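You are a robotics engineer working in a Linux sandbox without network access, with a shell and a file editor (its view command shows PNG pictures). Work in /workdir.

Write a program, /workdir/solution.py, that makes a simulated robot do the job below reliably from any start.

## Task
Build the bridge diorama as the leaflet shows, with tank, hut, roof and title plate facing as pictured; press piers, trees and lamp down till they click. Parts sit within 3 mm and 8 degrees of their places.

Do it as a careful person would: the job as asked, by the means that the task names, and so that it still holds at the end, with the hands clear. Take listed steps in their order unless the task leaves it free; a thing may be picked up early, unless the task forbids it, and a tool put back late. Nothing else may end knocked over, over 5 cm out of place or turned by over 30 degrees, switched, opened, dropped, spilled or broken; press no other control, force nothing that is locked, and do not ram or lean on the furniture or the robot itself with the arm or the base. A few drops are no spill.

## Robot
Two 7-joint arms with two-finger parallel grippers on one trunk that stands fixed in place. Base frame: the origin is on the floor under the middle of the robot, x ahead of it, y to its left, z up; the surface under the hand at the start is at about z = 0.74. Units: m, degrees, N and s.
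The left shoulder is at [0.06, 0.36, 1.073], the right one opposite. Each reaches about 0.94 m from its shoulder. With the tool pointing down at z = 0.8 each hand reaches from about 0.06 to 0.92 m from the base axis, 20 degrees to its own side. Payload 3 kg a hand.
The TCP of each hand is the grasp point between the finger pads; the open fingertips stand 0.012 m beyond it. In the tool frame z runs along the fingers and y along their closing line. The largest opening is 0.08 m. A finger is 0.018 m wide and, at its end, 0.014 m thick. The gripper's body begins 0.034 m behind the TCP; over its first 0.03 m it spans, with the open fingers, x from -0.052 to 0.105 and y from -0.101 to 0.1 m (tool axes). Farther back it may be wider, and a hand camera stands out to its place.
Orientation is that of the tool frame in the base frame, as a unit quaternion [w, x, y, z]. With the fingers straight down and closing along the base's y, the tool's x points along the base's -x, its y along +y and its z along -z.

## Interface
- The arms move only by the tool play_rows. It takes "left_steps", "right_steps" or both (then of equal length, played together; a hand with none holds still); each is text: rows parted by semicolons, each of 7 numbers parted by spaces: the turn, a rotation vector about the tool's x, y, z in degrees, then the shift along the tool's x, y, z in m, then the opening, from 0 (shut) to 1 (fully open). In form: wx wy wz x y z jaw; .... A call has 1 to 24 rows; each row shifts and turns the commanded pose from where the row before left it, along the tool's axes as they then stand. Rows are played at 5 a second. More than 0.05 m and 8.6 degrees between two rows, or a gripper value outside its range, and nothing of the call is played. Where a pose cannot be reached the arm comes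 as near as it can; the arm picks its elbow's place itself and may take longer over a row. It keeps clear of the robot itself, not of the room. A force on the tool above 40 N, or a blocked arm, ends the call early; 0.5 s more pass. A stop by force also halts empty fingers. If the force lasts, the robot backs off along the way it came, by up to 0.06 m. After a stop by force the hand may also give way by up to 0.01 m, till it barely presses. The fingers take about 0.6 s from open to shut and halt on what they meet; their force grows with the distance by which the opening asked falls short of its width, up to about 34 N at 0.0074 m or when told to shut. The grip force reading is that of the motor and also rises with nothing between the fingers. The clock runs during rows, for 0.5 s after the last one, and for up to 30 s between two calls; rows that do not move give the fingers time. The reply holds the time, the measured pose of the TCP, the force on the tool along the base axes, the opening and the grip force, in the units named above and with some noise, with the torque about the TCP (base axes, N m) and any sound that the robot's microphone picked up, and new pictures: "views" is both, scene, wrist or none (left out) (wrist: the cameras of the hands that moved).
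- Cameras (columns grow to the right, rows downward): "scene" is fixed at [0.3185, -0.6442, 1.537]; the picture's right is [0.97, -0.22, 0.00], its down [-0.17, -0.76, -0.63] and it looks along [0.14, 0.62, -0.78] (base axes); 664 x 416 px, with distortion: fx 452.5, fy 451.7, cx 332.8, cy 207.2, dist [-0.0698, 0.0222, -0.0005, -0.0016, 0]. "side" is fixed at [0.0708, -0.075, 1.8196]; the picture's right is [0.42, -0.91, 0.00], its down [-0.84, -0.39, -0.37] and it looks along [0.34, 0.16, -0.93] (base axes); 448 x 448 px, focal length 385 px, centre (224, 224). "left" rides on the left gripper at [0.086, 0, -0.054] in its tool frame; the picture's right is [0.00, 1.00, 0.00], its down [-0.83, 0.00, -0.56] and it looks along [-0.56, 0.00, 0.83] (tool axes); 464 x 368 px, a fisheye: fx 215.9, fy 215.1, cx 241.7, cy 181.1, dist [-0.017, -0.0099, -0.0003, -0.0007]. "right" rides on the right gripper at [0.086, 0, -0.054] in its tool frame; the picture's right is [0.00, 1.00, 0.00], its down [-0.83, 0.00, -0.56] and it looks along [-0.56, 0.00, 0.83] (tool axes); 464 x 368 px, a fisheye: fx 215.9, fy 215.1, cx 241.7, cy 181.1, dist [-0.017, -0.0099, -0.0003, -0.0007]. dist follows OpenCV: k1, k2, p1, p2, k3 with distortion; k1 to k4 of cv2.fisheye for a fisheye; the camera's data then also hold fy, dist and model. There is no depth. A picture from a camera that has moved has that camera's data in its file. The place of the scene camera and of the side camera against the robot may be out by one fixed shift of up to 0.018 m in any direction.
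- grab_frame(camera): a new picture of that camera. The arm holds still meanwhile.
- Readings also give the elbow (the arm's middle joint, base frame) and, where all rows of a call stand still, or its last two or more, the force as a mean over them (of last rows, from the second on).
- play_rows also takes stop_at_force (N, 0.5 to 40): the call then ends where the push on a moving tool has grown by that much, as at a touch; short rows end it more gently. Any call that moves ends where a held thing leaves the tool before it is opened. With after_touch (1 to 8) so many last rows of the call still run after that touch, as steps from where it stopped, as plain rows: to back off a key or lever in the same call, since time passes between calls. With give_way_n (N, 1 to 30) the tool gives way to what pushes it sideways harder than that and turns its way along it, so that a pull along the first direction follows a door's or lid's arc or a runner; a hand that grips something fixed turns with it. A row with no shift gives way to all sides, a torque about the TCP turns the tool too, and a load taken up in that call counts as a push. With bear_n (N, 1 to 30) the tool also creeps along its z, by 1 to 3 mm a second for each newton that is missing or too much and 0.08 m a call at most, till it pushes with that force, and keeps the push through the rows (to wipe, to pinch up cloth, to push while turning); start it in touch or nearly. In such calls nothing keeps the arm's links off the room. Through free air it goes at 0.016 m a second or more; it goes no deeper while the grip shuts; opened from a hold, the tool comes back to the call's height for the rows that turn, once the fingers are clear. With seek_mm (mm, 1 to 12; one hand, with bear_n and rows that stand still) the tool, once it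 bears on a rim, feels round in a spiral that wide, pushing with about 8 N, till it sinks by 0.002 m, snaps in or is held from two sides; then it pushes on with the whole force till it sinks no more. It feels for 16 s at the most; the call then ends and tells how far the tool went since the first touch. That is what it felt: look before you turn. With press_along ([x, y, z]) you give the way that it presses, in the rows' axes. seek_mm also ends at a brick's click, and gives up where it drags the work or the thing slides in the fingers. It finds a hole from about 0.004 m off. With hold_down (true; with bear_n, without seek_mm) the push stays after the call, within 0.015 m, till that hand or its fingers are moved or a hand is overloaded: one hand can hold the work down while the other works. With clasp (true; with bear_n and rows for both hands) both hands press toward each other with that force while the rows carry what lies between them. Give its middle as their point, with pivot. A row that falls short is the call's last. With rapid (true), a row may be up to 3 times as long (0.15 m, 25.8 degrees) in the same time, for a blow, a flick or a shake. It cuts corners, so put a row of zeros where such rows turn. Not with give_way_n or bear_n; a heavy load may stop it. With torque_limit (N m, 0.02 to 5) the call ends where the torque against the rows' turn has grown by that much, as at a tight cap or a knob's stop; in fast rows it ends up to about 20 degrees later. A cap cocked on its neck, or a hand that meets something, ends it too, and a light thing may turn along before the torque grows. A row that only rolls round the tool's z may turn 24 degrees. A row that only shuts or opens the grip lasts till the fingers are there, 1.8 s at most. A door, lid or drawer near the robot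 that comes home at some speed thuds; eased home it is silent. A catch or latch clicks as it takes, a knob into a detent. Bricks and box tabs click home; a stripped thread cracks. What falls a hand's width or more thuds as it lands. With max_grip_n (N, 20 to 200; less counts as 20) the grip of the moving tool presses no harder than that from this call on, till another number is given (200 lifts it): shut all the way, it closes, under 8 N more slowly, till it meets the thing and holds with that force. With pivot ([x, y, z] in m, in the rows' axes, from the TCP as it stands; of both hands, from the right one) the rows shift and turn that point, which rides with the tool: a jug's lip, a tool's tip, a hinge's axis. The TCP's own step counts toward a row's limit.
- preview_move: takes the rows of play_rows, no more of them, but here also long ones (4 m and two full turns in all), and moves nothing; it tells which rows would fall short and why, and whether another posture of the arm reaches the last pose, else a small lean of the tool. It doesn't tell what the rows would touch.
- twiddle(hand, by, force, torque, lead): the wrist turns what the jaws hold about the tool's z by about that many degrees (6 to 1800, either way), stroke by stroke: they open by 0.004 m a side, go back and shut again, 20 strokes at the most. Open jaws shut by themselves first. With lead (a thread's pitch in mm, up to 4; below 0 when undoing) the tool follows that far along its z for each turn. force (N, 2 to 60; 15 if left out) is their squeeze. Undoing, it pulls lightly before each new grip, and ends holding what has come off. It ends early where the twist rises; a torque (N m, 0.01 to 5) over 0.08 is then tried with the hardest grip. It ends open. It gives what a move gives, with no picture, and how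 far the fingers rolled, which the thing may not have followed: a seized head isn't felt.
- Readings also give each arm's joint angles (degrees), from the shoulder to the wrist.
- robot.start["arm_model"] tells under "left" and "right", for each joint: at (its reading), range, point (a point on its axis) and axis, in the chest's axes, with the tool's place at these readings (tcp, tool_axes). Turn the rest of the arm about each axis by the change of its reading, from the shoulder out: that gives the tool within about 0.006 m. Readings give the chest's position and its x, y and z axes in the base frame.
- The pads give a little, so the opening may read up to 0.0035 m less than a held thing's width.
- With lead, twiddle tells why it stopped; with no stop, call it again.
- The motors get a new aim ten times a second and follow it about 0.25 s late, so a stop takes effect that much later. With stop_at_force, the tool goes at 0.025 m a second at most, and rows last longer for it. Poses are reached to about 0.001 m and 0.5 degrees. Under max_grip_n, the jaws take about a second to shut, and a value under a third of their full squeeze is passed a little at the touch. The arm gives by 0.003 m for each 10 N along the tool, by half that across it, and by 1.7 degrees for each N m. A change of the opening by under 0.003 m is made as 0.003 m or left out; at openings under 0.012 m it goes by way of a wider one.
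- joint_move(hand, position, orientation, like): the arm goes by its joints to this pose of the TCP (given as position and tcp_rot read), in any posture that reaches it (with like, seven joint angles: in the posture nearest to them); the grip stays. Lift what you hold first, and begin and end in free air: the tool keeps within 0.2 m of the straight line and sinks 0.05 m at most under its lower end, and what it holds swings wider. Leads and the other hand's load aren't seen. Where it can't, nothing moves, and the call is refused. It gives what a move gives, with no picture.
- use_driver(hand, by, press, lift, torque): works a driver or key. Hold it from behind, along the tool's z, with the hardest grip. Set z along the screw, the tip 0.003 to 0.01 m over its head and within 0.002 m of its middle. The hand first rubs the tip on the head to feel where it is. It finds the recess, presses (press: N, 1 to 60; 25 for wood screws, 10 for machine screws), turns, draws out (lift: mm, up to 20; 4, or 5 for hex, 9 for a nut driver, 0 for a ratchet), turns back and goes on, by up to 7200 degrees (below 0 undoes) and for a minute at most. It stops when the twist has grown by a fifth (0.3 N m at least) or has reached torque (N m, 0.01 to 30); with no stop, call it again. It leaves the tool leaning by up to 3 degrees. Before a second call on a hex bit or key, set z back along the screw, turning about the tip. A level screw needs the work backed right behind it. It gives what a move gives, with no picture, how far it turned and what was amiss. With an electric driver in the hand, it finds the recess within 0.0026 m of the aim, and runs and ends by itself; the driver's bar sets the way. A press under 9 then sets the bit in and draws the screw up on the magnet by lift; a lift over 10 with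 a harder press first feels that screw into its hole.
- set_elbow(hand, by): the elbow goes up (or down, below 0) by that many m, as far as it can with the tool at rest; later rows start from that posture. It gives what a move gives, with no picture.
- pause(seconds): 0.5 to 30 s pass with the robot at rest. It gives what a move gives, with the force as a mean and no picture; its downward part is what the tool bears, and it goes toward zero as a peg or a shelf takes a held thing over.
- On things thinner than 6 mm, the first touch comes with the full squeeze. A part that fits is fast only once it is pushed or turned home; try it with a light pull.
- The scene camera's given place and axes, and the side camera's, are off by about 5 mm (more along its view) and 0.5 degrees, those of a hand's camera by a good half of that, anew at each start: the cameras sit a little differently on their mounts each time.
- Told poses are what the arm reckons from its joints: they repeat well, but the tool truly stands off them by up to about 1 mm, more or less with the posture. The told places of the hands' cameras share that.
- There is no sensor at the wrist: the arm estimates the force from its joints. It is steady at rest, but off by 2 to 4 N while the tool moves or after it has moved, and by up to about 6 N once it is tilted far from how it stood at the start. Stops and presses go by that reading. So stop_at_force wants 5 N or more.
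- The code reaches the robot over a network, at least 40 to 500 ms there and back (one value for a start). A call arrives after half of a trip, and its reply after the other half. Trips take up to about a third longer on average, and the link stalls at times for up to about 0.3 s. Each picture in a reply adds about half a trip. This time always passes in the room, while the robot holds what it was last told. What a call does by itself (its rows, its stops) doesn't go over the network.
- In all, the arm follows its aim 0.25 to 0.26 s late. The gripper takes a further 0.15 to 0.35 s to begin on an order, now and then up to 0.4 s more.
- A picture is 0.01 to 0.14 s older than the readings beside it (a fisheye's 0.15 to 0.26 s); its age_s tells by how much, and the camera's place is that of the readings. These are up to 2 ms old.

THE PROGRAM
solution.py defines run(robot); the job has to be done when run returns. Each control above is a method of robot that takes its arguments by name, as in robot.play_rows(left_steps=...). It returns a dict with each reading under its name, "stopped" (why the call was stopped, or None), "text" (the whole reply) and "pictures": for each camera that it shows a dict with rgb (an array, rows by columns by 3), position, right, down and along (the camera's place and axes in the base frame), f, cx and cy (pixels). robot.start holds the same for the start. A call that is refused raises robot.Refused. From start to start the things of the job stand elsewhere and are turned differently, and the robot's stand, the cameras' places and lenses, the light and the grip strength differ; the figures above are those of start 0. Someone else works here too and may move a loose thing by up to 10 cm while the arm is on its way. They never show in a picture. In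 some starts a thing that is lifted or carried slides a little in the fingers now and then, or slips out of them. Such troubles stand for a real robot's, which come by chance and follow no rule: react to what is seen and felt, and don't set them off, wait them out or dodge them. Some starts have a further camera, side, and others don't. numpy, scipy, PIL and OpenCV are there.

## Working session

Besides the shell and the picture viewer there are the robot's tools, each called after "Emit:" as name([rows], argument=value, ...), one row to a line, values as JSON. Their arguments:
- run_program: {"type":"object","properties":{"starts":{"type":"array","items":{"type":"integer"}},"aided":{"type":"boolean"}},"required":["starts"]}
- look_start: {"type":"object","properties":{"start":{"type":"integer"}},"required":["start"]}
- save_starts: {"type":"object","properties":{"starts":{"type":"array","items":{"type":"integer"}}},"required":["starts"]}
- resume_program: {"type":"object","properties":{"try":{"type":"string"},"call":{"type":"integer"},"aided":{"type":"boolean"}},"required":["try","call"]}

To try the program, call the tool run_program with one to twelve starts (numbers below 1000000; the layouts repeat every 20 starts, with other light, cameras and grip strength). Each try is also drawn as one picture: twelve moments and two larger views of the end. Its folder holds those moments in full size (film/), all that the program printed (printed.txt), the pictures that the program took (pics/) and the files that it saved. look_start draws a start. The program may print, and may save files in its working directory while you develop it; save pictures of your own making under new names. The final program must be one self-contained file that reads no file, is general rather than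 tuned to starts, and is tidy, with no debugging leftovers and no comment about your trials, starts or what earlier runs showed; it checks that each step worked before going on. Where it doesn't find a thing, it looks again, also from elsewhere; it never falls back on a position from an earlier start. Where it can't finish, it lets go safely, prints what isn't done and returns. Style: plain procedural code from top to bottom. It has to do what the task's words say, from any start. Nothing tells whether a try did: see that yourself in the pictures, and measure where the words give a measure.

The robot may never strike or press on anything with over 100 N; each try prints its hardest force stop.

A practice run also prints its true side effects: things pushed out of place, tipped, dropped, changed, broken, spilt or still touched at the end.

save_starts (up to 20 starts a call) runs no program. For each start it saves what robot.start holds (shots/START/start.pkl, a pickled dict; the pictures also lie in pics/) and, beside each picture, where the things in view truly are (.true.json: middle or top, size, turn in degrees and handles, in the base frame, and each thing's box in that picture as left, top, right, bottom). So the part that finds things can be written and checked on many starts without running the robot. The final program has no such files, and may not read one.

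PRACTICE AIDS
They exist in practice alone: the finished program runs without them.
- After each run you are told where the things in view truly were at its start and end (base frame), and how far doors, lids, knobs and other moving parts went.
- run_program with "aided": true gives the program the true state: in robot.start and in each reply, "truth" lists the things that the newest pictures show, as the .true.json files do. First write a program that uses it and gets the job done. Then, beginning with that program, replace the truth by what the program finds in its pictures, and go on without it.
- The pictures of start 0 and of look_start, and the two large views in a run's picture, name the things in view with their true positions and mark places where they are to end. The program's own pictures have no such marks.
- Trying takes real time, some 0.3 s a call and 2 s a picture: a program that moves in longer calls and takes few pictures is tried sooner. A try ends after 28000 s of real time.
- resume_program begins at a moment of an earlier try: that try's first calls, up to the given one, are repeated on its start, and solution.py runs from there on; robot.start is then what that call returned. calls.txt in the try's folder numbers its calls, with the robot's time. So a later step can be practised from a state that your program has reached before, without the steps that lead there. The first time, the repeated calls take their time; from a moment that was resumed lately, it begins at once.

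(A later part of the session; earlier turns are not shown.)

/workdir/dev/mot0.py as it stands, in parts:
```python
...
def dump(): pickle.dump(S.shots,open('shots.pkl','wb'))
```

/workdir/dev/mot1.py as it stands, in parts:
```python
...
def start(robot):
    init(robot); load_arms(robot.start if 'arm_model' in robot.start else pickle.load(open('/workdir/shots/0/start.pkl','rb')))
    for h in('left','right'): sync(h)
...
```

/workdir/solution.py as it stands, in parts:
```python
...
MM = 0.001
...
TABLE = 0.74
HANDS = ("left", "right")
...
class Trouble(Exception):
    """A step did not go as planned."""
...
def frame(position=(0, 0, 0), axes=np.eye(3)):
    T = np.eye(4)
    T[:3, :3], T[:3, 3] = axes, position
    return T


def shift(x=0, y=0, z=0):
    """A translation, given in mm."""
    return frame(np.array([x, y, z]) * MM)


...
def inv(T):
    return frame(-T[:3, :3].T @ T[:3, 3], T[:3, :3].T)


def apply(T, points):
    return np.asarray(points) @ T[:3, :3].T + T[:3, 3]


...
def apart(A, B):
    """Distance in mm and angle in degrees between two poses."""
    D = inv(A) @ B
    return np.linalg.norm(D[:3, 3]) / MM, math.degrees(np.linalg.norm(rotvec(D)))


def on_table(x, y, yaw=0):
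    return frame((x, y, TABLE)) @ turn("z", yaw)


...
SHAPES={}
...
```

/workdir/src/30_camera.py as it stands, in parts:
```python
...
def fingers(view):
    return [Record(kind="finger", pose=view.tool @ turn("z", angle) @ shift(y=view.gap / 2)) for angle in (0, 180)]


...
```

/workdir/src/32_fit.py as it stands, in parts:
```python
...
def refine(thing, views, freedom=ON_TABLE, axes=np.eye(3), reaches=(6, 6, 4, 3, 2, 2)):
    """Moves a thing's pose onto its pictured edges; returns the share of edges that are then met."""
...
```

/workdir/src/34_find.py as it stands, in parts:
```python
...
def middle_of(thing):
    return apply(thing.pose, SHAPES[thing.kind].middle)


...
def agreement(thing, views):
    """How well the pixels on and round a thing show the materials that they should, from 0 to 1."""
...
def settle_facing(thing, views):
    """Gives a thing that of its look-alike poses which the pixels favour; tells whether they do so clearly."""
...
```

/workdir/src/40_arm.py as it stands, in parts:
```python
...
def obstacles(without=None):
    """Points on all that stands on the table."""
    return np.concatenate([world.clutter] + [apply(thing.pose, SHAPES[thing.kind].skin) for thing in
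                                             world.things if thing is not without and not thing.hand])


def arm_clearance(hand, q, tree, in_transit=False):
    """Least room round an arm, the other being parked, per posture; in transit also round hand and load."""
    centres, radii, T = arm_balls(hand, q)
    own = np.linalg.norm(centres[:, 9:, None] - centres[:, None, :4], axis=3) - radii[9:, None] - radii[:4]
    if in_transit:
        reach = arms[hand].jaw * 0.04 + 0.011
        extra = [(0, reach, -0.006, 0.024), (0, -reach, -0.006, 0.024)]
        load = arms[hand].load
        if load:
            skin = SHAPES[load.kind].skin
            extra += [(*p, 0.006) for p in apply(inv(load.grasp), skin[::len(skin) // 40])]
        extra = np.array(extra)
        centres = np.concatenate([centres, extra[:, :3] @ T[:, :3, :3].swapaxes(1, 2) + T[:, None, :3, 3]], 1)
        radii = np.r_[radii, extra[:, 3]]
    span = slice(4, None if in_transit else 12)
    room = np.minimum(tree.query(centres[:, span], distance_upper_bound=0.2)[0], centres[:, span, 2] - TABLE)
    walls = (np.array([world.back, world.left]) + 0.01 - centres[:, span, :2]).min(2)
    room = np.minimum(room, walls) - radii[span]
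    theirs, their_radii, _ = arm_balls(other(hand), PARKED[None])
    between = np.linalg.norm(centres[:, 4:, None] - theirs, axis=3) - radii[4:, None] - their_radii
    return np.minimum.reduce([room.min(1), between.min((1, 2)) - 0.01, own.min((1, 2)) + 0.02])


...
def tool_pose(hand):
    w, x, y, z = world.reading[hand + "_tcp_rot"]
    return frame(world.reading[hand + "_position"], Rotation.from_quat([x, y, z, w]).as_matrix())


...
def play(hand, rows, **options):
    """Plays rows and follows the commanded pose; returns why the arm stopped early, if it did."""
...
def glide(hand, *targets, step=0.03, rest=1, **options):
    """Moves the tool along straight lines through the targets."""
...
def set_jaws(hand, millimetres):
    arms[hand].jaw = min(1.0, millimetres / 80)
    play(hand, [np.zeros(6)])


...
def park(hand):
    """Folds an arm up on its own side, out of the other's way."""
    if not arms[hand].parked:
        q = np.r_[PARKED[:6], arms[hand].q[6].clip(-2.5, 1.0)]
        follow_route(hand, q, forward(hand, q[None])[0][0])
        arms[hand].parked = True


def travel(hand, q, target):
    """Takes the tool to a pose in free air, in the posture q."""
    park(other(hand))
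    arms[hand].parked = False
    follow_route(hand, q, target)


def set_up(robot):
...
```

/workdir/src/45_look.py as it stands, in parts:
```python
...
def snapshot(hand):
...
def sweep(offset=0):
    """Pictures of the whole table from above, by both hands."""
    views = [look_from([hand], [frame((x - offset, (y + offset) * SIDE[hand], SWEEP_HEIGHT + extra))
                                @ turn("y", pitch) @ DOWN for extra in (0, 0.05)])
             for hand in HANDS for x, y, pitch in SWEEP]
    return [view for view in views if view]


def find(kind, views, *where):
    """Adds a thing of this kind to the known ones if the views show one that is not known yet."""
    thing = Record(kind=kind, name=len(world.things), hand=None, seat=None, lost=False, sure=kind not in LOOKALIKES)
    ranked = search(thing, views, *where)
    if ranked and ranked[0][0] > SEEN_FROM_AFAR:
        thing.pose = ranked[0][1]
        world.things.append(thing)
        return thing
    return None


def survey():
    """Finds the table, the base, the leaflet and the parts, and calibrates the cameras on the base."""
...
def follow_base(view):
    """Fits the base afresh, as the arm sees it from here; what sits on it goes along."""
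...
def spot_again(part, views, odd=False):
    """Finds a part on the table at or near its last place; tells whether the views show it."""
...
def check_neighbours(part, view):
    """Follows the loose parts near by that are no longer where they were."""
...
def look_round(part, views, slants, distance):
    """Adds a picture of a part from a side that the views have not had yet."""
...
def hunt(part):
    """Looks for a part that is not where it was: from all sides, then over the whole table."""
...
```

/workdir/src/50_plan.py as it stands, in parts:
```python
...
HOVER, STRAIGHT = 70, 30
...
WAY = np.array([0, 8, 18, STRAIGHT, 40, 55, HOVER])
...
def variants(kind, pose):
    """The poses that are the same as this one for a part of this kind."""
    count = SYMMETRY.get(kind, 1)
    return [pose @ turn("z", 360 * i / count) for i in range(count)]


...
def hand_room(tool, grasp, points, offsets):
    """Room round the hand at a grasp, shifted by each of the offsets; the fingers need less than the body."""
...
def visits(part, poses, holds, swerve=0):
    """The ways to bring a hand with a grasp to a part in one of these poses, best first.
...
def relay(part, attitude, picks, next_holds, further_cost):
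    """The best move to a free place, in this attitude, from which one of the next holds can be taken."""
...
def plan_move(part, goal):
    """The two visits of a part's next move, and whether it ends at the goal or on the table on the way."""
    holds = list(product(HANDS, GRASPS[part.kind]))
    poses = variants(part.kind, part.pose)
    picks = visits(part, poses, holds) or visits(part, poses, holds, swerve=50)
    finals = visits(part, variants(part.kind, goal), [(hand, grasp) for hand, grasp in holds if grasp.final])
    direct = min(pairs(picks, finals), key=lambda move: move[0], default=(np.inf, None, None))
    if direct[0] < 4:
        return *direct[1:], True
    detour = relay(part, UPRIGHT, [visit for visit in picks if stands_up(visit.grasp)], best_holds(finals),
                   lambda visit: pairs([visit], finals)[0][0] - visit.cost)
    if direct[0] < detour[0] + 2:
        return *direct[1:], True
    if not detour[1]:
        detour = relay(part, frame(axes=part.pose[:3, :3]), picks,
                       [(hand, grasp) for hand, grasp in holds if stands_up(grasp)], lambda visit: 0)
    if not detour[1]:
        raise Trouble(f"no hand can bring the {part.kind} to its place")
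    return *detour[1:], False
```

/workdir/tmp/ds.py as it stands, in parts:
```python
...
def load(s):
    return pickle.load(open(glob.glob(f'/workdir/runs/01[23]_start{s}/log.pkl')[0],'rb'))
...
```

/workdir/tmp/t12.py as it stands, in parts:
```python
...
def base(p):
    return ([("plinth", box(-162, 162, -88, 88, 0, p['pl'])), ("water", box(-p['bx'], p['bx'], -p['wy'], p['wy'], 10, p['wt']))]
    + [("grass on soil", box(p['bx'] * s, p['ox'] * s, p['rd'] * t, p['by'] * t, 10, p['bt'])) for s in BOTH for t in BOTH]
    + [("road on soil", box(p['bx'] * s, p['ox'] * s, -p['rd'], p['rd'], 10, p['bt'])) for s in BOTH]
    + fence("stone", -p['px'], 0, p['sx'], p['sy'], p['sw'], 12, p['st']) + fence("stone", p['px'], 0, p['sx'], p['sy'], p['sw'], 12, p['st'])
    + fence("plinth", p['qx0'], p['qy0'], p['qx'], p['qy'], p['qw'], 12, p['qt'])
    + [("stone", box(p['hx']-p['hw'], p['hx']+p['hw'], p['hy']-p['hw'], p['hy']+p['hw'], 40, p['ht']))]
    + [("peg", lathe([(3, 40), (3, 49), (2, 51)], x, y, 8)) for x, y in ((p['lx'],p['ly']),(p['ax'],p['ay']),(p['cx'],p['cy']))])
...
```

View /workdir/start0/pics/000_side.png

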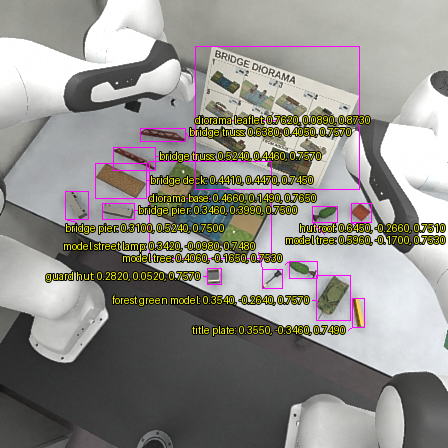

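```bash
cd /workdir && python3 - <<'E'
p='src/50_plan.py'; s=open(p).read()
s=s.replace('''    picks = visits(part, poses, holds) or visits(part, poses, holds, swerve=50)
    finals = visits(part, variants(part.kind, goal), [(hand, grasp) for hand, grasp in holds if grasp.final])
''','''    if part.hand:
        picks = [Record(hand=part.hand, grasp=part.grasp, cost=0)]
        holds.append((part.hand, part.grasp))
    else:
        picks = visits(part, poses, holds) or visits(part, poses, holds, swerve=50)
    finals = visits(part, variants(part.kind, goal), [(hand, grasp) for hand, grasp in holds if grasp.final])
''')
s=s.replace('''        detour = relay(part, frame(axes=part.pose[:3, :3]), picks,''','''        detour = relay(part, frame(axes=(part.rested if part.hand else part.pose)[:3, :3]), picks,''')
open(p,'w').write(s)
p='src/40_arm.py'; s=open(p).read()
s=s.replace("inv(load.grasp)","inv(load.grasp.pose)")
open(p,'w').write(s)
p='src/45_look.py'; s=open(p).read()
s=s.replace("inv(load.grasp)","inv(load.grasp.pose)")
open(p,'w').write(s)
E
cat > src/60_handle.py <<'E'

# ---------------------------------------------------------------- handling

NEAR = 14
MOST_PUSH = 35
# A part that stops higher than this (mm) over its place stands on a rim.
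ENTERED = {"pier": 3.2, "tree": 4, "lamp": 4, "tank": 1.6}


def gap(hand):
    return world.reading[hand + "_finger_gap"] / MM


def push(hand):
    return world.reading[hand + "_contact_force"][2]


def nearest_variant(kind, pose, like):
    return min(variants(kind, pose), key=lambda variant: apart(variant, like)[1])


def check_grip(part):
    if gap(part.hand) < 1:
        raise Trouble(f"the {part.kind} is not in the fingers")


def let_go(part, opening):
    hand = part.hand
    part.pose = tool_pose(hand) @ inv(part.grasp.pose)
    set_jaws(hand, opening)
    part.hand = arms[hand].load = None


def pick(part, visit):
    """Finds a part afresh from above it and lifts it; False if it lies too differently for this visit."""
    hand, grasp = visit.hand, visit.grasp
    travel(hand, *visit.behind)
    set_jaws(hand, grasp.opening)
    views = [snapshot(hand)]
    check_neighbours(part, views[0])
    if not spot_again(part, views):
        part.lost = True
        raise Trouble(f"the {part.kind} is not where it was")
    while not part.sure and not settle_facing(part, views) and len(views) < 4:
        if not look_round(part, views, (50, 60), 0.16):
            break
    part.sure = True
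    pose = nearest_variant(part.kind, part.pose, visit.pose)
    tool = pose @ grasp.pose
    way_in = -np.outer(WAY[WAY <= STRAIGHT], tool[:3, 2]) * MM
    if len(views) > 1 or max(apart(pose, visit.pose)) > 8 or hand_room(tool, grasp, obstacles(part), way_in) < 0:
        return False
    glide(hand, tool @ shift(z=-STRAIGHT), rest=0)
    if glide(hand, tool, stop_at_force=12):
        raise Trouble(f"the fingers met something beside the {part.kind}")
    set_jaws(hand, 0)
    if not max(1, grasp.width - 5 - 10 * (grasp.cost > 2)) < gap(hand) < grasp.width + 3:
        set_jaws(hand, grasp.opening)
        raise Trouble(f"the fingers did not close on the {part.kind}")
    part.hand, part.grasp, part.rested, part.seat, arms[hand].load = hand, grasp, pose, None, part
    if glide(hand, shift(z=STRAIGHT) @ tool, pose @ inv(visit.pose) @ visit.above[1]):
        raise Trouble(f"the {part.kind} is caught")
    check_grip(part)
    return True


def look_at_load(part):
    """A picture by which the held part's place in the fingers is measured."""
    view = snapshot(part.hand)
    check_grip(part)
    before = part.grasp.pose
    refine(part, [view], IN_FINGERS, view.tool[:3, :3], reaches=(8, 6, 4, 3, 2, 2))
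    part.grasp = Record(**{**vars(part.grasp), "pose": inv(part.pose) @ view.tool})
    distance, angle = apart(before, part.grasp.pose)
    if distance > 4 or angle > 8:
        raise Trouble(f"the {part.kind} has slid in the fingers")
    return view


def withdraw(part, visit):
    """Lets a part go and takes the hand away along its fingers."""
    let_go(part, part.grasp.opening)
    aim = arms[visit.hand].aim
    glide(visit.hand, aim @ shift(z=-STRAIGHT), aim @ shift(z=-HOVER))


def lay(part, visit):
    """Puts the held part down on the table."""
    hand = visit.hand
    travel(hand, *visit.above)
    view = look_at_load(part)
    check_neighbours(part, view)
    tool = visit.pose @ part.grasp.pose
    glide(hand, shift(z=STRAIGHT) @ tool, rest=0)
    glide(hand, shift(z=4) @ tool, rest=0, stop_at_force=10)
    if tool_pose(hand)[2, 3] > tool[2, 3] + 7 * MM:
        raise Trouble(f"something is in the {part.kind}'s way")
    glide(hand, shift(z=-1) @ tool, step=0.002, stop_at_force=8)
    withdraw(part, visit)
    part.pose = visit.pose


def line_up(part, seat):
    """Holds a part just over its seat, as one picture shows the two."""
    view = look_at_load(part)
    follow_base(view)
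    tool = shift(z=NEAR) @ world.base.pose @ seat @ part.grasp.pose
    if glide(part.hand, tool @ inv(view.tool) @ arms[part.hand].aim, stop_at_force=10):
        raise Trouble(f"something is in the {part.kind}'s way")


def height_over(part, seat):
    return (inv(world.base.pose @ seat) @ tool_pose(part.hand) @ inv(part.grasp.pose))[2, 3] / MM


def press(hand, unloaded):
    """Presses down harder and harder until there is a click; tells whether there was."""
    for _ in range(9):
        if "snap" in world.heard or push(hand) - unloaded > MOST_PUSH - 2:
            break
        glide(hand, shift(z=-min(2.5, (MOST_PUSH - push(hand) + unloaded) / 2.6)) @ arms[hand].aim, rest=2)
    return "snap" in world.heard


def insert(part, seat, visit):
    """Lowers the held part into its seat and presses it home if it is one that clicks."""
    hand = visit.hand
    travel(hand, *visit.above)
    seat = nearest_variant(part.kind, seat, inv(world.base.pose) @ visit.pose)
    line_up(part, seat)
    for attempt in range(3):
        line_up(part, seat)
        world.heard, unloaded, over = "", push(hand), arms[hand].aim
        glide(hand, shift(z=-NEAR - 3) @ over, step=0.002, stop_at_force=8)
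        if height_over(part, seat) > ENTERED.get(part.kind, 1.8) and attempt:
            play(hand, [np.zeros(6)] * 2, bear_n=10, seek_mm=3, press_along=(-over[2, :3]).tolist())
        if height_over(part, seat) < ENTERED.get(part.kind, 1.8):
            break
        glide(hand, shift(z=NEAR - height_over(part, seat)) @ arms[hand].aim)
    else:
        raise Trouble(f"the {part.kind} does not go into its place")
    part.clicked = part.kind in CLICKING and press(hand, unloaded)
    if push(hand) - unloaded > 6:
        glide(hand, shift(z=(push(hand) - unloaded - 4) / 2.6) @ arms[hand].aim)
    withdraw(part, visit)
    part.seat, part.pose = seat, world.base.pose @ seat


def sits_right(part, seat, views):
    """Measures how a part sits on the base, and tells whether that is at its seat."""
    met = refine(part, views, ANY_WAY)
    part.seat = inv(world.base.pose) @ part.pose
    distance, angle = apart(nearest_variant(part.kind, seat, part.seat), part.seat)
    return met > 0.15 and distance < 2.2 and angle < 5


def recover():
    """Brings the working hand up into free air, and notes a part that it has lost."""
    for hand in HANDS:
        arm = arms[hand]
        if arm.load and gap(hand) < 1:
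            arm.load.lost = True
            let_go(arm.load, arm.load.grasp.opening)
        if not arm.parked and arm.aim[2, 3] < TABLE + 0.11:
            back = shift(z=STRAIGHT) @ arm.aim if arm.load else arm.aim @ shift(z=-STRAIGHT)
            glide(hand, back, shift(z=HOVER - STRAIGHT) @ back)
E
cat > src/70_job.py <<'E'

# ---------------------------------------------------------------- the job

def choose(kind, goal):
    """The nearest loose part of a kind; one that has not been seen yet is looked for again."""
    loose = [thing for thing in world.things if thing.kind == kind and thing.seat is None]
    loose = loose or [thing for thing in [find(kind, sweep(), None, None, True)] if thing]
    return min(loose, key=lambda thing: np.linalg.norm(middle_of(thing) - goal[:3, 3]), default=None)


def fit_part(part, seat):
    """Moves a part, in as many moves as it takes, until it sits at its seat; tells whether it does."""
    for _ in range(14):
        try:
            if part.lost:
                hunt(part)
            pick_up, put, final = plan_move(part, world.base.pose @ seat)
            if not part.hand and not pick(part, pick_up):
                continue
            if not final:
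                lay(part, put)
                continue
            insert(part, seat, put)
            view = snapshot(put.hand)
            follow_base(view)
            if sits_right(part, seat, [view]) and (part.clicked or part.kind not in CLICKING):
                return True
            raise Trouble(f"the {part.kind} does not sit right")
        except Trouble as trouble:
            print(f"Trying again: {trouble}.")
            recover()
    return False


def build():
    """Goes through the leaflet's steps; returns what is left undone."""
    survey()
    for number, (kind, *place) in enumerate(STEPS):
        seat = shift(*place)
        part = choose(kind, world.base.pose @ seat)
        if not part or not fit_part(part, seat):
            return [kind for kind, *_ in STEPS[number:]]
    return []


def run(robot):
    set_up(robot)
    try:
        undone = build()
    except Trouble as trouble:
        print(f"Stopped: {trouble}.")
        undone = [kind for kind, *_ in STEPS]
    for hand in HANDS:
        park(hand)
    print("Not done: " + ", ".join(undone) if undone else "The diorama is built.")
E
cat > dev/debug.py <<'E'

# ================================================================ DEBUG (development only)
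import pickle as _pk, time as _tm, traceback as _tb, copy as _cp
np.set_printoptions(precision=1, suppress=True, linewidth=200)
_D = Record(n=0, truth=[], log=[], depth=0, calls=0)
def _kind(x):
    n = x['name'].split()[-1]; n = {'model': 'tank'}.get(n, n)
    if x['name'] == 'diorama leaflet': return 'leaflet'
    return n if n in SHAPES and n != 'leaflet' else None
def _err(t):
    c = [x for x in _D.truth if _kind(x) == t.kind]
    if not c: return '(no truth)'
    m = middle_of(t); x = min(c, key=lambda x: np.linalg.norm(np.array(x['centre']) - m))
    tilt = math.degrees(math.acos(np.clip(t.pose[2, 2], -1, 1)))
    yaw = math.degrees(math.atan2(t.pose[1, 0], t.pose[0, 0])); n = 360 / SYMMETRY.get(t.kind, 1)
    dy = f"yaw {(yaw - x['yaw'] + n / 2) % n - n / 2:.1f}" if tilt < 45 and n > 40 else ''
    return f"est-true {(m - x['centre']) / MM} {dy} tilt {tilt:.1f}/{x['tilt']}"
def _seat(t):
    c = [x for x in _D.truth if _kind(x) == t.kind]; b = [x for x in _D.truth if _kind(x) == 'base']
    if not c or not b: return ''
    x = min(c, key=lambda x: np.linalg.norm(np.array(x['centre']) - middle_of(t))); b = b[0]
    p = apply(inv(on_table(*b['centre'][:2], b['yaw'])), x['centre']) / MM
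    return f"TRUE on base {p[:2]} foot {(x['foot_top_z'][0] - TABLE) / MM:.1f} mid {p[2]:.1f} yaw {(x['yaw'] - b['yaw'] + 180) % 360 - 180:.1f} tilt {x['tilt']}"
def _say(*a): print(f"[{_D.calls} {world.reading['time']:.0f}s p{_D.n}]", *a)
class _Spy:
    def __init__(s, r): s.r = r; s.start = r.start; s.Refused = r.Refused
    def __getattr__(s, name):
        def call(**k):
            _D.calls += 1
            try: r = getattr(s.r, name)(**k)
            except s.Refused as e: _say('  REFUSED', name, e); raise
            if name == 'grab_frame':
                t = r.get('truth', []); _D.truth = t['things'] if isinstance(t, dict) else t; _D.n += 1
                p = dict(r['pictures'][k['camera']]); p['rgb'] = cv2.imencode('.png', p['rgb'])[1]
                _D.log.append(dict(hand=k['camera'], pic=p, truth=_D.truth, call=_D.calls, stack=[f.name for f in _tb.extract_stack()][-7:-2],
                                   reading={a: b for a, b in world.reading.items() if a not in ('pictures', 'text', 'truth', 'arm_model')},
                                   things=[_cp.deepcopy(vars(t)) for t in world.things]))
            if r.get('stopped') or r.get('heard'): _say('  ', name, 'stopped:', r.get('stopped'), 'heard:', r.get('heard'))
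            if 'seek_mm' in k: _say('  SEEK', r['text'][:300])
            return r
        return call
def _wrap(name, after):
    f = globals()[name]
    def g(*a, **k):
        t = _tm.process_time(); r = f(*a, **k); after(r, _tm.process_time() - t, *a, **k); return r
    globals()[name] = g
def _vis(v): return f"{v.hand[0]} {v.cost:.1f}" + (f" w{v.grasp.width} tilt{math.degrees(math.acos(min(1, -(v.pose @ v.grasp.pose)[2, 2]))):.0f} at {v.pose[:2, 3] / MM}" if hasattr(v, 'pose') else ' held')
def _sv(r, t):
    _say(f'survey cpu {t:.0f}', [x.kind for x in world.things], {h: ((inv(arms[h].told_mount) @ arms[h].mount)[:3, 3] / MM) for h in HANDS})
_wrap('survey', _sv)
_wrap('plan_move', lambda r, t, p, g: _say(f'PLAN {p.kind} cpu {t:.1f}:', _vis(r[0]), '>', _vis(r[1]), 'final' if r[2] else 'relay'))
_wrap('spot_again', lambda r, t, p, v, odd=False: _say(f'  spot {p.kind} {r} cpu {t:.1f}', _err(p)))
_wrap('settle_facing', lambda r, t, p, v: _say(f'  facing {r}', _err(p)))
_wrap('pick', lambda r, t, p, v: _say(f'  pick {r} gap {gap(v.hand):.1f}'))
_wrap('look_at_load', lambda v, t, p: _say(f'  load gap {v.gap:.1f} at {p.grasp.pose[:3, 3] / MM}', _err(p)))
_wrap('follow_base', lambda r, t, v: _say('    base', _err(world.base), f'z {(world.base.pose[2, 3] - TABLE) / MM:.1f}'))
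_wrap('height_over', lambda r, t, p, s: _say(f'    height {r:.1f} F', np.array(world.reading[p.hand + '_contact_force'])))
_wrap('press', lambda r, t, h, u: _say(f'    press {r} F {push(h) - u:.1f} (unloaded {u})'))
_wrap('sits_right', lambda r, t, p, s, v: _say(f'  SITS {p.kind} {r} seat {p.seat[:3, 3] / MM} agree {agreement(p, v):.2f}', _err(p), _seat(p)))
_wrap('hunt', lambda r, t, p: _say(f'  hunted {p.kind}', _err(p)))
_run = run
def run(robot):
    try: _run(_Spy(robot))
    except Exception: print(_tb.format_exc())
    _say('END cpu', round(_tm.process_time()))
    _pk.dump(dict(log=_D.log, start={k: v for k, v in robot.start.items() if k != 'pictures'}, pics=robot.start['pictures'],
                  arms={h: dict(mount=arms[h].mount, white=getattr(arms[h], 'white', None)) for h in HANDS},
                  world={k: getattr(world, k, None) for k in ('front', 'back', 'left', 'right', 'clutter')}), open('dbg.pkl', 'wb'))
E
cat > mk.sh <<'E'
#!/bin/bash
cd /workdir; if [ "$1" = final ]; then cat src/*.py > solution.py; else cat src/*.py dev/debug.py > solution.py; fi; python3 -m py_compile solution.py && python3 -m pyflakes solution.py 2>/dev/null | head
E
chmod +x mk.sh; ./mk.sh; cat tmp/p21a.txt tmp/p21b.txt
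```

```text
0 | pier l0.1>0.6t30 l0.1>0.2t60 l0.1>0.9t0 | pier l2.6>0.2t60 l0.1>1.0t0 | deck l0.2>0.1t0 | tank l0.5>0.8t0 | truss l0.1>0.9t15 | truss l0.2>0.9t15 | plate l0.5>1.4t0 | hut r0.3>0.2t0 | roof r0.1>1.1t0 | lamp r1.5>0.3t47 l0.3>0.1t0 | tree r0.4>0.1t50 r0.1>0.4t0 | tree r0.4>0.1t48 l0.2>0.0t0 42s
```

```bash
cd /workdir && sed -i 's/hand=None, seat=None, lost=False, sure=kind not in LOOKALIKES)/hand=None, seat=None, lost=False, clicked=False,\n                   sure=kind not in LOOKALIKES)/' src/45_look.py && ./mk.sh
```

```text
(no output)
```

Emit:
run_program(starts=[0,1], aided=true)

```text
start 0: the program ran to its end; ended at 249 s after 152 calls; force stops 0; side effects: none; picture: runs/014_start0/film.png
truly, at the start (base frame, m): diorama base middle [0.466, 0.149, 0.765], turned -93.0 degrees; bridge truss middle [0.638, 0.405, 0.757], turned -76.0 degrees; bridge truss middle [0.524, 0.446, 0.757], turned -92.0 degrees; bridge deck middle [0.441, 0.447, 0.745], turned -94.0 degrees; guard hut middle [0.282, 0.052, 0.757], turned -152.0 degrees; hut roof middle [0.645, -0.266, 0.751], turned -112.0 degrees; title plate middle [0.355, -0.346, 0.749], turned -151.0 degrees; forest green model middle [0.354, -0.264, 0.757], turned 169.0 degrees; bridge pier middle [0.346, 0.399, 0.75], turned -168.0 degrees; model tree middle [0.596, -0.17, 0.753], turned 140.0 degrees; bridge pier middle [0.31, 0.524, 0.75], turned 150.0 degrees; model tree middle [0.406, -0.165, 0.753], turned -90.0 degrees; model street lamp middle [0.342, -0.098, 0.748], turned 74.0 degrees; diorama leaflet middle [0.762, 0.089, 0.873], turned -90.0 degrees; blue retail carton middle [0.856, -0.253, 0.815], turned -92.0 degrees; yellow flock jar middle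 [0.836, 0.47, 0.776], turned -74.0 degrees
truly, at the end (base frame, m): diorama base middle [0.466, 0.149, 0.765], turned -93.0 degrees; bridge truss middle [0.638, 0.405, 0.757], turned -76.0 degrees; bridge truss middle [0.524, 0.446, 0.757], turned -92.0 degrees; bridge deck middle [0.441, 0.447, 0.745], turned -94.0 degrees; guard hut middle [0.282, 0.052, 0.757], turned -152.0 degrees; hut roof middle [0.645, -0.266, 0.751], turned -112.0 degrees; title plate middle [0.355, -0.346, 0.749], turned -151.0 degrees; forest green model middle [0.354, -0.264, 0.757], turned 169.0 degrees; bridge pier middle [0.468, 0.189, 0.767], turned -93.0 degrees; model tree middle [0.596, -0.17, 0.753], turned 140.0 degrees; bridge pier middle [0.44, 0.608, 0.753], turned -11.0 degrees; model tree middle [0.406, -0.165, 0.753], turned -90.0 degrees; model street lamp middle [0.342, -0.098, 0.748], turned 74.0 degrees
truly, parts that move: green gift box lid flap turns from 90 (shut) to 0 (open) degrees: 0 at the start, 0 to 0 on the way, 0 at the end; green gift box lid turns from 90 (shut) to 0 (open) degrees: 0 at the start, 0 to 0 on the way, 0 at the end; green gift box left lid wing turns from 90 (shut) to 0 (open) degrees: 0 at the start, 0 to 0 on the way, 0 at the end
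 [1.4 0.6 1.2] yaw 0.9 tilt 0.3/0 z 0.7
[106 174s p24]    play_rows stopped: stopped in row 10 (left hand): the force on the tool changed by as much as was asked; the commanded pose now lies on the row's line, as far along as the tool got heard: None
[106 177s p24]     height 0.3 F [-1.7  1.3  0.5]
[106 177s p24]     height 0.3 F [-1.7  1.3  0.5]
[109 179s p24]    play_rows stopped: None heard: snap
[109 181s p24]     press True F 15.0 (unloaded 1.3)
[114 186s p25]     base est-true [1.1 0.3 1. ] yaw 0.9 tilt 0.2/0 z 0.5
[114 186s p25]   SITS pier True seat [-40.1   0.9  11.9] agree 0.98 est-true [ 1.3  0.2 -1.7] yaw 0.8 tilt 0.8/0 TRUE on base [-40.   -0.1] foot 14.0 mid 27.0 yaw 0.0 tilt 0
[114 186s p25] PLAN pier cpu 1.7: l 2.7 w15 tilt30 at [296.9 529.1] > l 0.2 w15 tilt60 at [422. 625.] relay
[119 196s p26]   spot pier True cpu 1.1 est-true [ 0.1  0.6 -0. ]  tilt 90.0/90
[119 196s p26]   facing True est-true [ 0.3  0.8 -0. ]  tilt 90.0/90
[123 203s p26]   pick True gap 14.7
[124 203s p26]   REFUSED joint_move it found no way there; nothing moved
[128 210s p27]   load gap 14.7 at [ -6.4 -36.5  33.9] est-true [ 0.6  0.2 -0.3] yaw 0.3 tilt 0.5/1
[133 217s p27] PLAN pier cpu 0.6: l 0.1 w20 tilt0 at [422. 625.] > l 1.0 w20 tilt0 at [465.6 109.3] final
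[138 224s p28]   spot pier True cpu 0.9 est-true [-0.2  0.8 -0. ] yaw 0.0 tilt 0.0/0
[142 231s p28]   pick True gap 19.3
[143 231s p28]    joint_move stopped: stopped (left hand): the held thing left the tool; the commanded pose is now the measured one heard: None
Trying again: the left arm was stopped on its way.
[151 240s p30]   spot pier True cpu 2.6 est-true [ 1.  -1.4 -0. ]  tilt 180.0/0
[151 240s p30]   hunted pier est-true [ 1.  -1.4 -0. ]  tilt 180.0/0
Trying again: no hand can bring the pier to its place.
Trying again: no hand can bring the pier to its place.
Trying again: no hand can bring the pier to its place.
Trying again: no hand can bring the pier to its place.
Trying again: no hand can bring the pier to its place.
Trying again: no hand can bring the pier to its place.
Trying again: no hand can bring the pier to its place.
Trying again: no hand can bring the pier to its place.
Trying again: no hand can bring the pier to its place.
Trying again: no hand can bring the pier to its place.
Trying again: no hand can bring the pier to its place.
Trying again: no hand can bring the pier to its place.
Not done: pier, deck, tank, truss, truss, plate, hut, roof, lamp, tree, tree
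[152 249s p30] END cpu 68

start 1: the program ran to its end; ended at 762 s after 459 calls; force stops 0; side effects: none; picture: runs/014_start1/film.png
truly, at the start (base frame, m): diorama base middle [0.578, 0.083, 0.765], turned 8.0 degrees; bridge truss middle [0.672, 0.353, 0.757], turned -71.0 degrees; bridge truss middle [0.793, 0.326, 0.757], turned -76.0 degrees; bridge deck middle [0.596, 0.31, 0.745], turned -93.0 degrees; guard hut middle [0.535, -0.438, 0.757], turned 139.0 degrees; hut roof middle [0.488, -0.189, 0.751], turned -168.0 degrees; title plate middle [0.518, -0.354, 0.749], turned 80.0 degrees; forest green model middle [0.856, -0.367, 0.757], turned -130.0 degrees; bridge pier middle [0.49, 0.4, 0.75], turned 165.0 degrees; model tree middle [0.571, -0.106, 0.753], turned -166.0 degrees; bridge pier middle [0.503, 0.253, 0.75], turned -84.0 degrees; model tree middle [0.738, -0.247, 0.753], turned 111.0 degrees; model street lamp middle [0.442, -0.362, 0.748], turned 139.0 degrees; diorama leaflet middle [0.918, -0.014, 0.873], turned -88.0 degrees
truly, at the end (base frame, m): diorama base middle [0.578, 0.083, 0.765], turned 8.0 degrees; bridge truss middle [0.572, 0.119, 0.791], turned 8.0 degrees; bridge truss middle [0.583, 0.048, 0.791], turned -172.0 degrees; bridge deck middle [0.578, 0.084, 0.78], turned 8.0 degrees; guard hut middle [0.689, 0.157, 0.799], turned 8.0 degrees; hut roof middle [0.689, 0.156, 0.82], turned -172.0 degrees; title plate middle [0.588, 0.012, 0.763], turned 8.0 degrees; forest green model middle [0.586, 0.085, 0.798], turned 7.0 degrees; bridge pier middle [0.618, 0.089, 0.767], turned -172.0 degrees; model tree middle [0.479, 0.013, 0.822], turned 38.0 degrees; bridge pier middle [0.538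, 0.078, 0.767], turned 8.0 degrees; model tree middle [0.449, 0.124, 0.822], turned 12.0 degrees; model street lamp middle [0.685, 0.052, 0.816], turned 158.0 degrees
truly, parts that move: green gift box lid flap turns from 90 (shut) to 0 (open) degrees: 0 at the start, 0 to 0 on the way, 0 at the end; green gift box lid turns from 90 (shut) to 0 (open) degrees: 0 at the start, 0 to 0 on the way, 0 at the end; green gift box left lid wing turns from 90 (shut) to 0 (open) degrees: 0 at the start, 0 to 0 on the way, 0 at the end
 -2.6  1.2] yaw -0.4 tilt 0.3/0 z 0.7
[406 673s p75]    play_rows stopped: stopped in row 10 (right hand): the force on the tool changed by as much as was asked; the commanded pose now lies on the row's line, as far along as the tool got heard: None
[406 675s p75]     height 1.7 F [-2.9  0.7  2.1]
[406 675s p75]     height 1.7 F [-2.9  0.7  2.1]
[410 679s p75]    play_rows stopped: None heard: snap
[410 681s p75]     press True F 21.6 (unloaded 0.5)
[415 686s p76]     base est-true [-0.8 -2.4  0.9] yaw -0.5 tilt 0.2/0 z 0.4
[415 686s p76]   SITS tree True seat [-106.7  -56.3   42.9] agree 0.75 est-true [-0.6 -2.1  0.4]  tilt 0.4/0 TRUE on base [-107.8  -55.5] foot 42.0 mid 82.0 yaw 30.0 tilt 0
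[415 686s p76] PLAN tree cpu 4.0: r 0.3 w26 tilt28 at [ 722.1 -211.8] > r 0.1 w26 tilt60 at [ 449.2 -155. ] relay
[419 695s p77]   spot tree True cpu 0.4 est-true [-1.4 -1.2  1.1]  tilt 88.0/90
[423 703s p77]   pick True gap 25.8
[426 709s p78]   load gap 25.8 at [-5.   1.3 49. ] est-true [-0.3  0.4  1.3]  tilt 2.4/2
[429 712s p78]    play_rows stopped: stopped in row 4 (right hand): the force on the tool changed by as much as was asked; the commanded pose now lies on the row's line, as far along as the tool got heard: None
[431 716s p78] PLAN tree cpu 3.2: r 0.1 w26 tilt0 at [ 449.2 -155. ] > r 0.2 w26 tilt0 at [448.6 122.2] final
[436 727s p79]   spot tree True cpu 0.5 est-true [-1.3 -1.5  0.5]  tilt 0.0/0
[440 734s p79]   pick True gap 25.8
[444 738s p80]   load gap 25.8 at [-1.7 -1.1 54.4] est-true [-1.7 -1.6 -0.5]  tilt 1.9/0
[444 738s p80]     base est-true [-1.7 -2.7  0.9] yaw -0.4 tilt 0.2/0 z 0.4
[447 742s p81]   load gap 25.8 at [-1.6 -1.2 54.4] est-true [-2.1 -1.6 -0. ]  tilt 0.3/1
[447 742s p81]     base est-true [-2.4 -3.   1.3] yaw -0.4 tilt 0.5/0 z 0.8
[449 744s p81]    play_rows stopped: stopped in row 10 (right hand): the force on the tool changed by as much as was asked; the commanded pose now lies on the row's line, as far along as the tool got heard: None
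[449 746s p81]     height 1.6 F [-3.2 -0.6  2.7]
[449 746s p81]     height 1.6 F [-3.2 -0.6  2.7]
[453 750s p81]    play_rows stopped: None heard: snap
[453 752s p81]     press True F 19.2 (unloaded 0.0)
[458 758s p82]     base est-true [-1.7 -2.8  1. ] yaw -0.4 tilt 0.3/0 z 0.5
[458 758s p82]   SITS tree True seat [-120.6   57.8   42.5] agree 0.74 est-true [-0.6 -2.3 -0.2]  tilt 0.9/0 TRUE on base [-122.    58.6] foot 42.0 mid 82.0 yaw 4.0 tilt 0
The diorama is built.
[459 761s p82] END cpu 100
```

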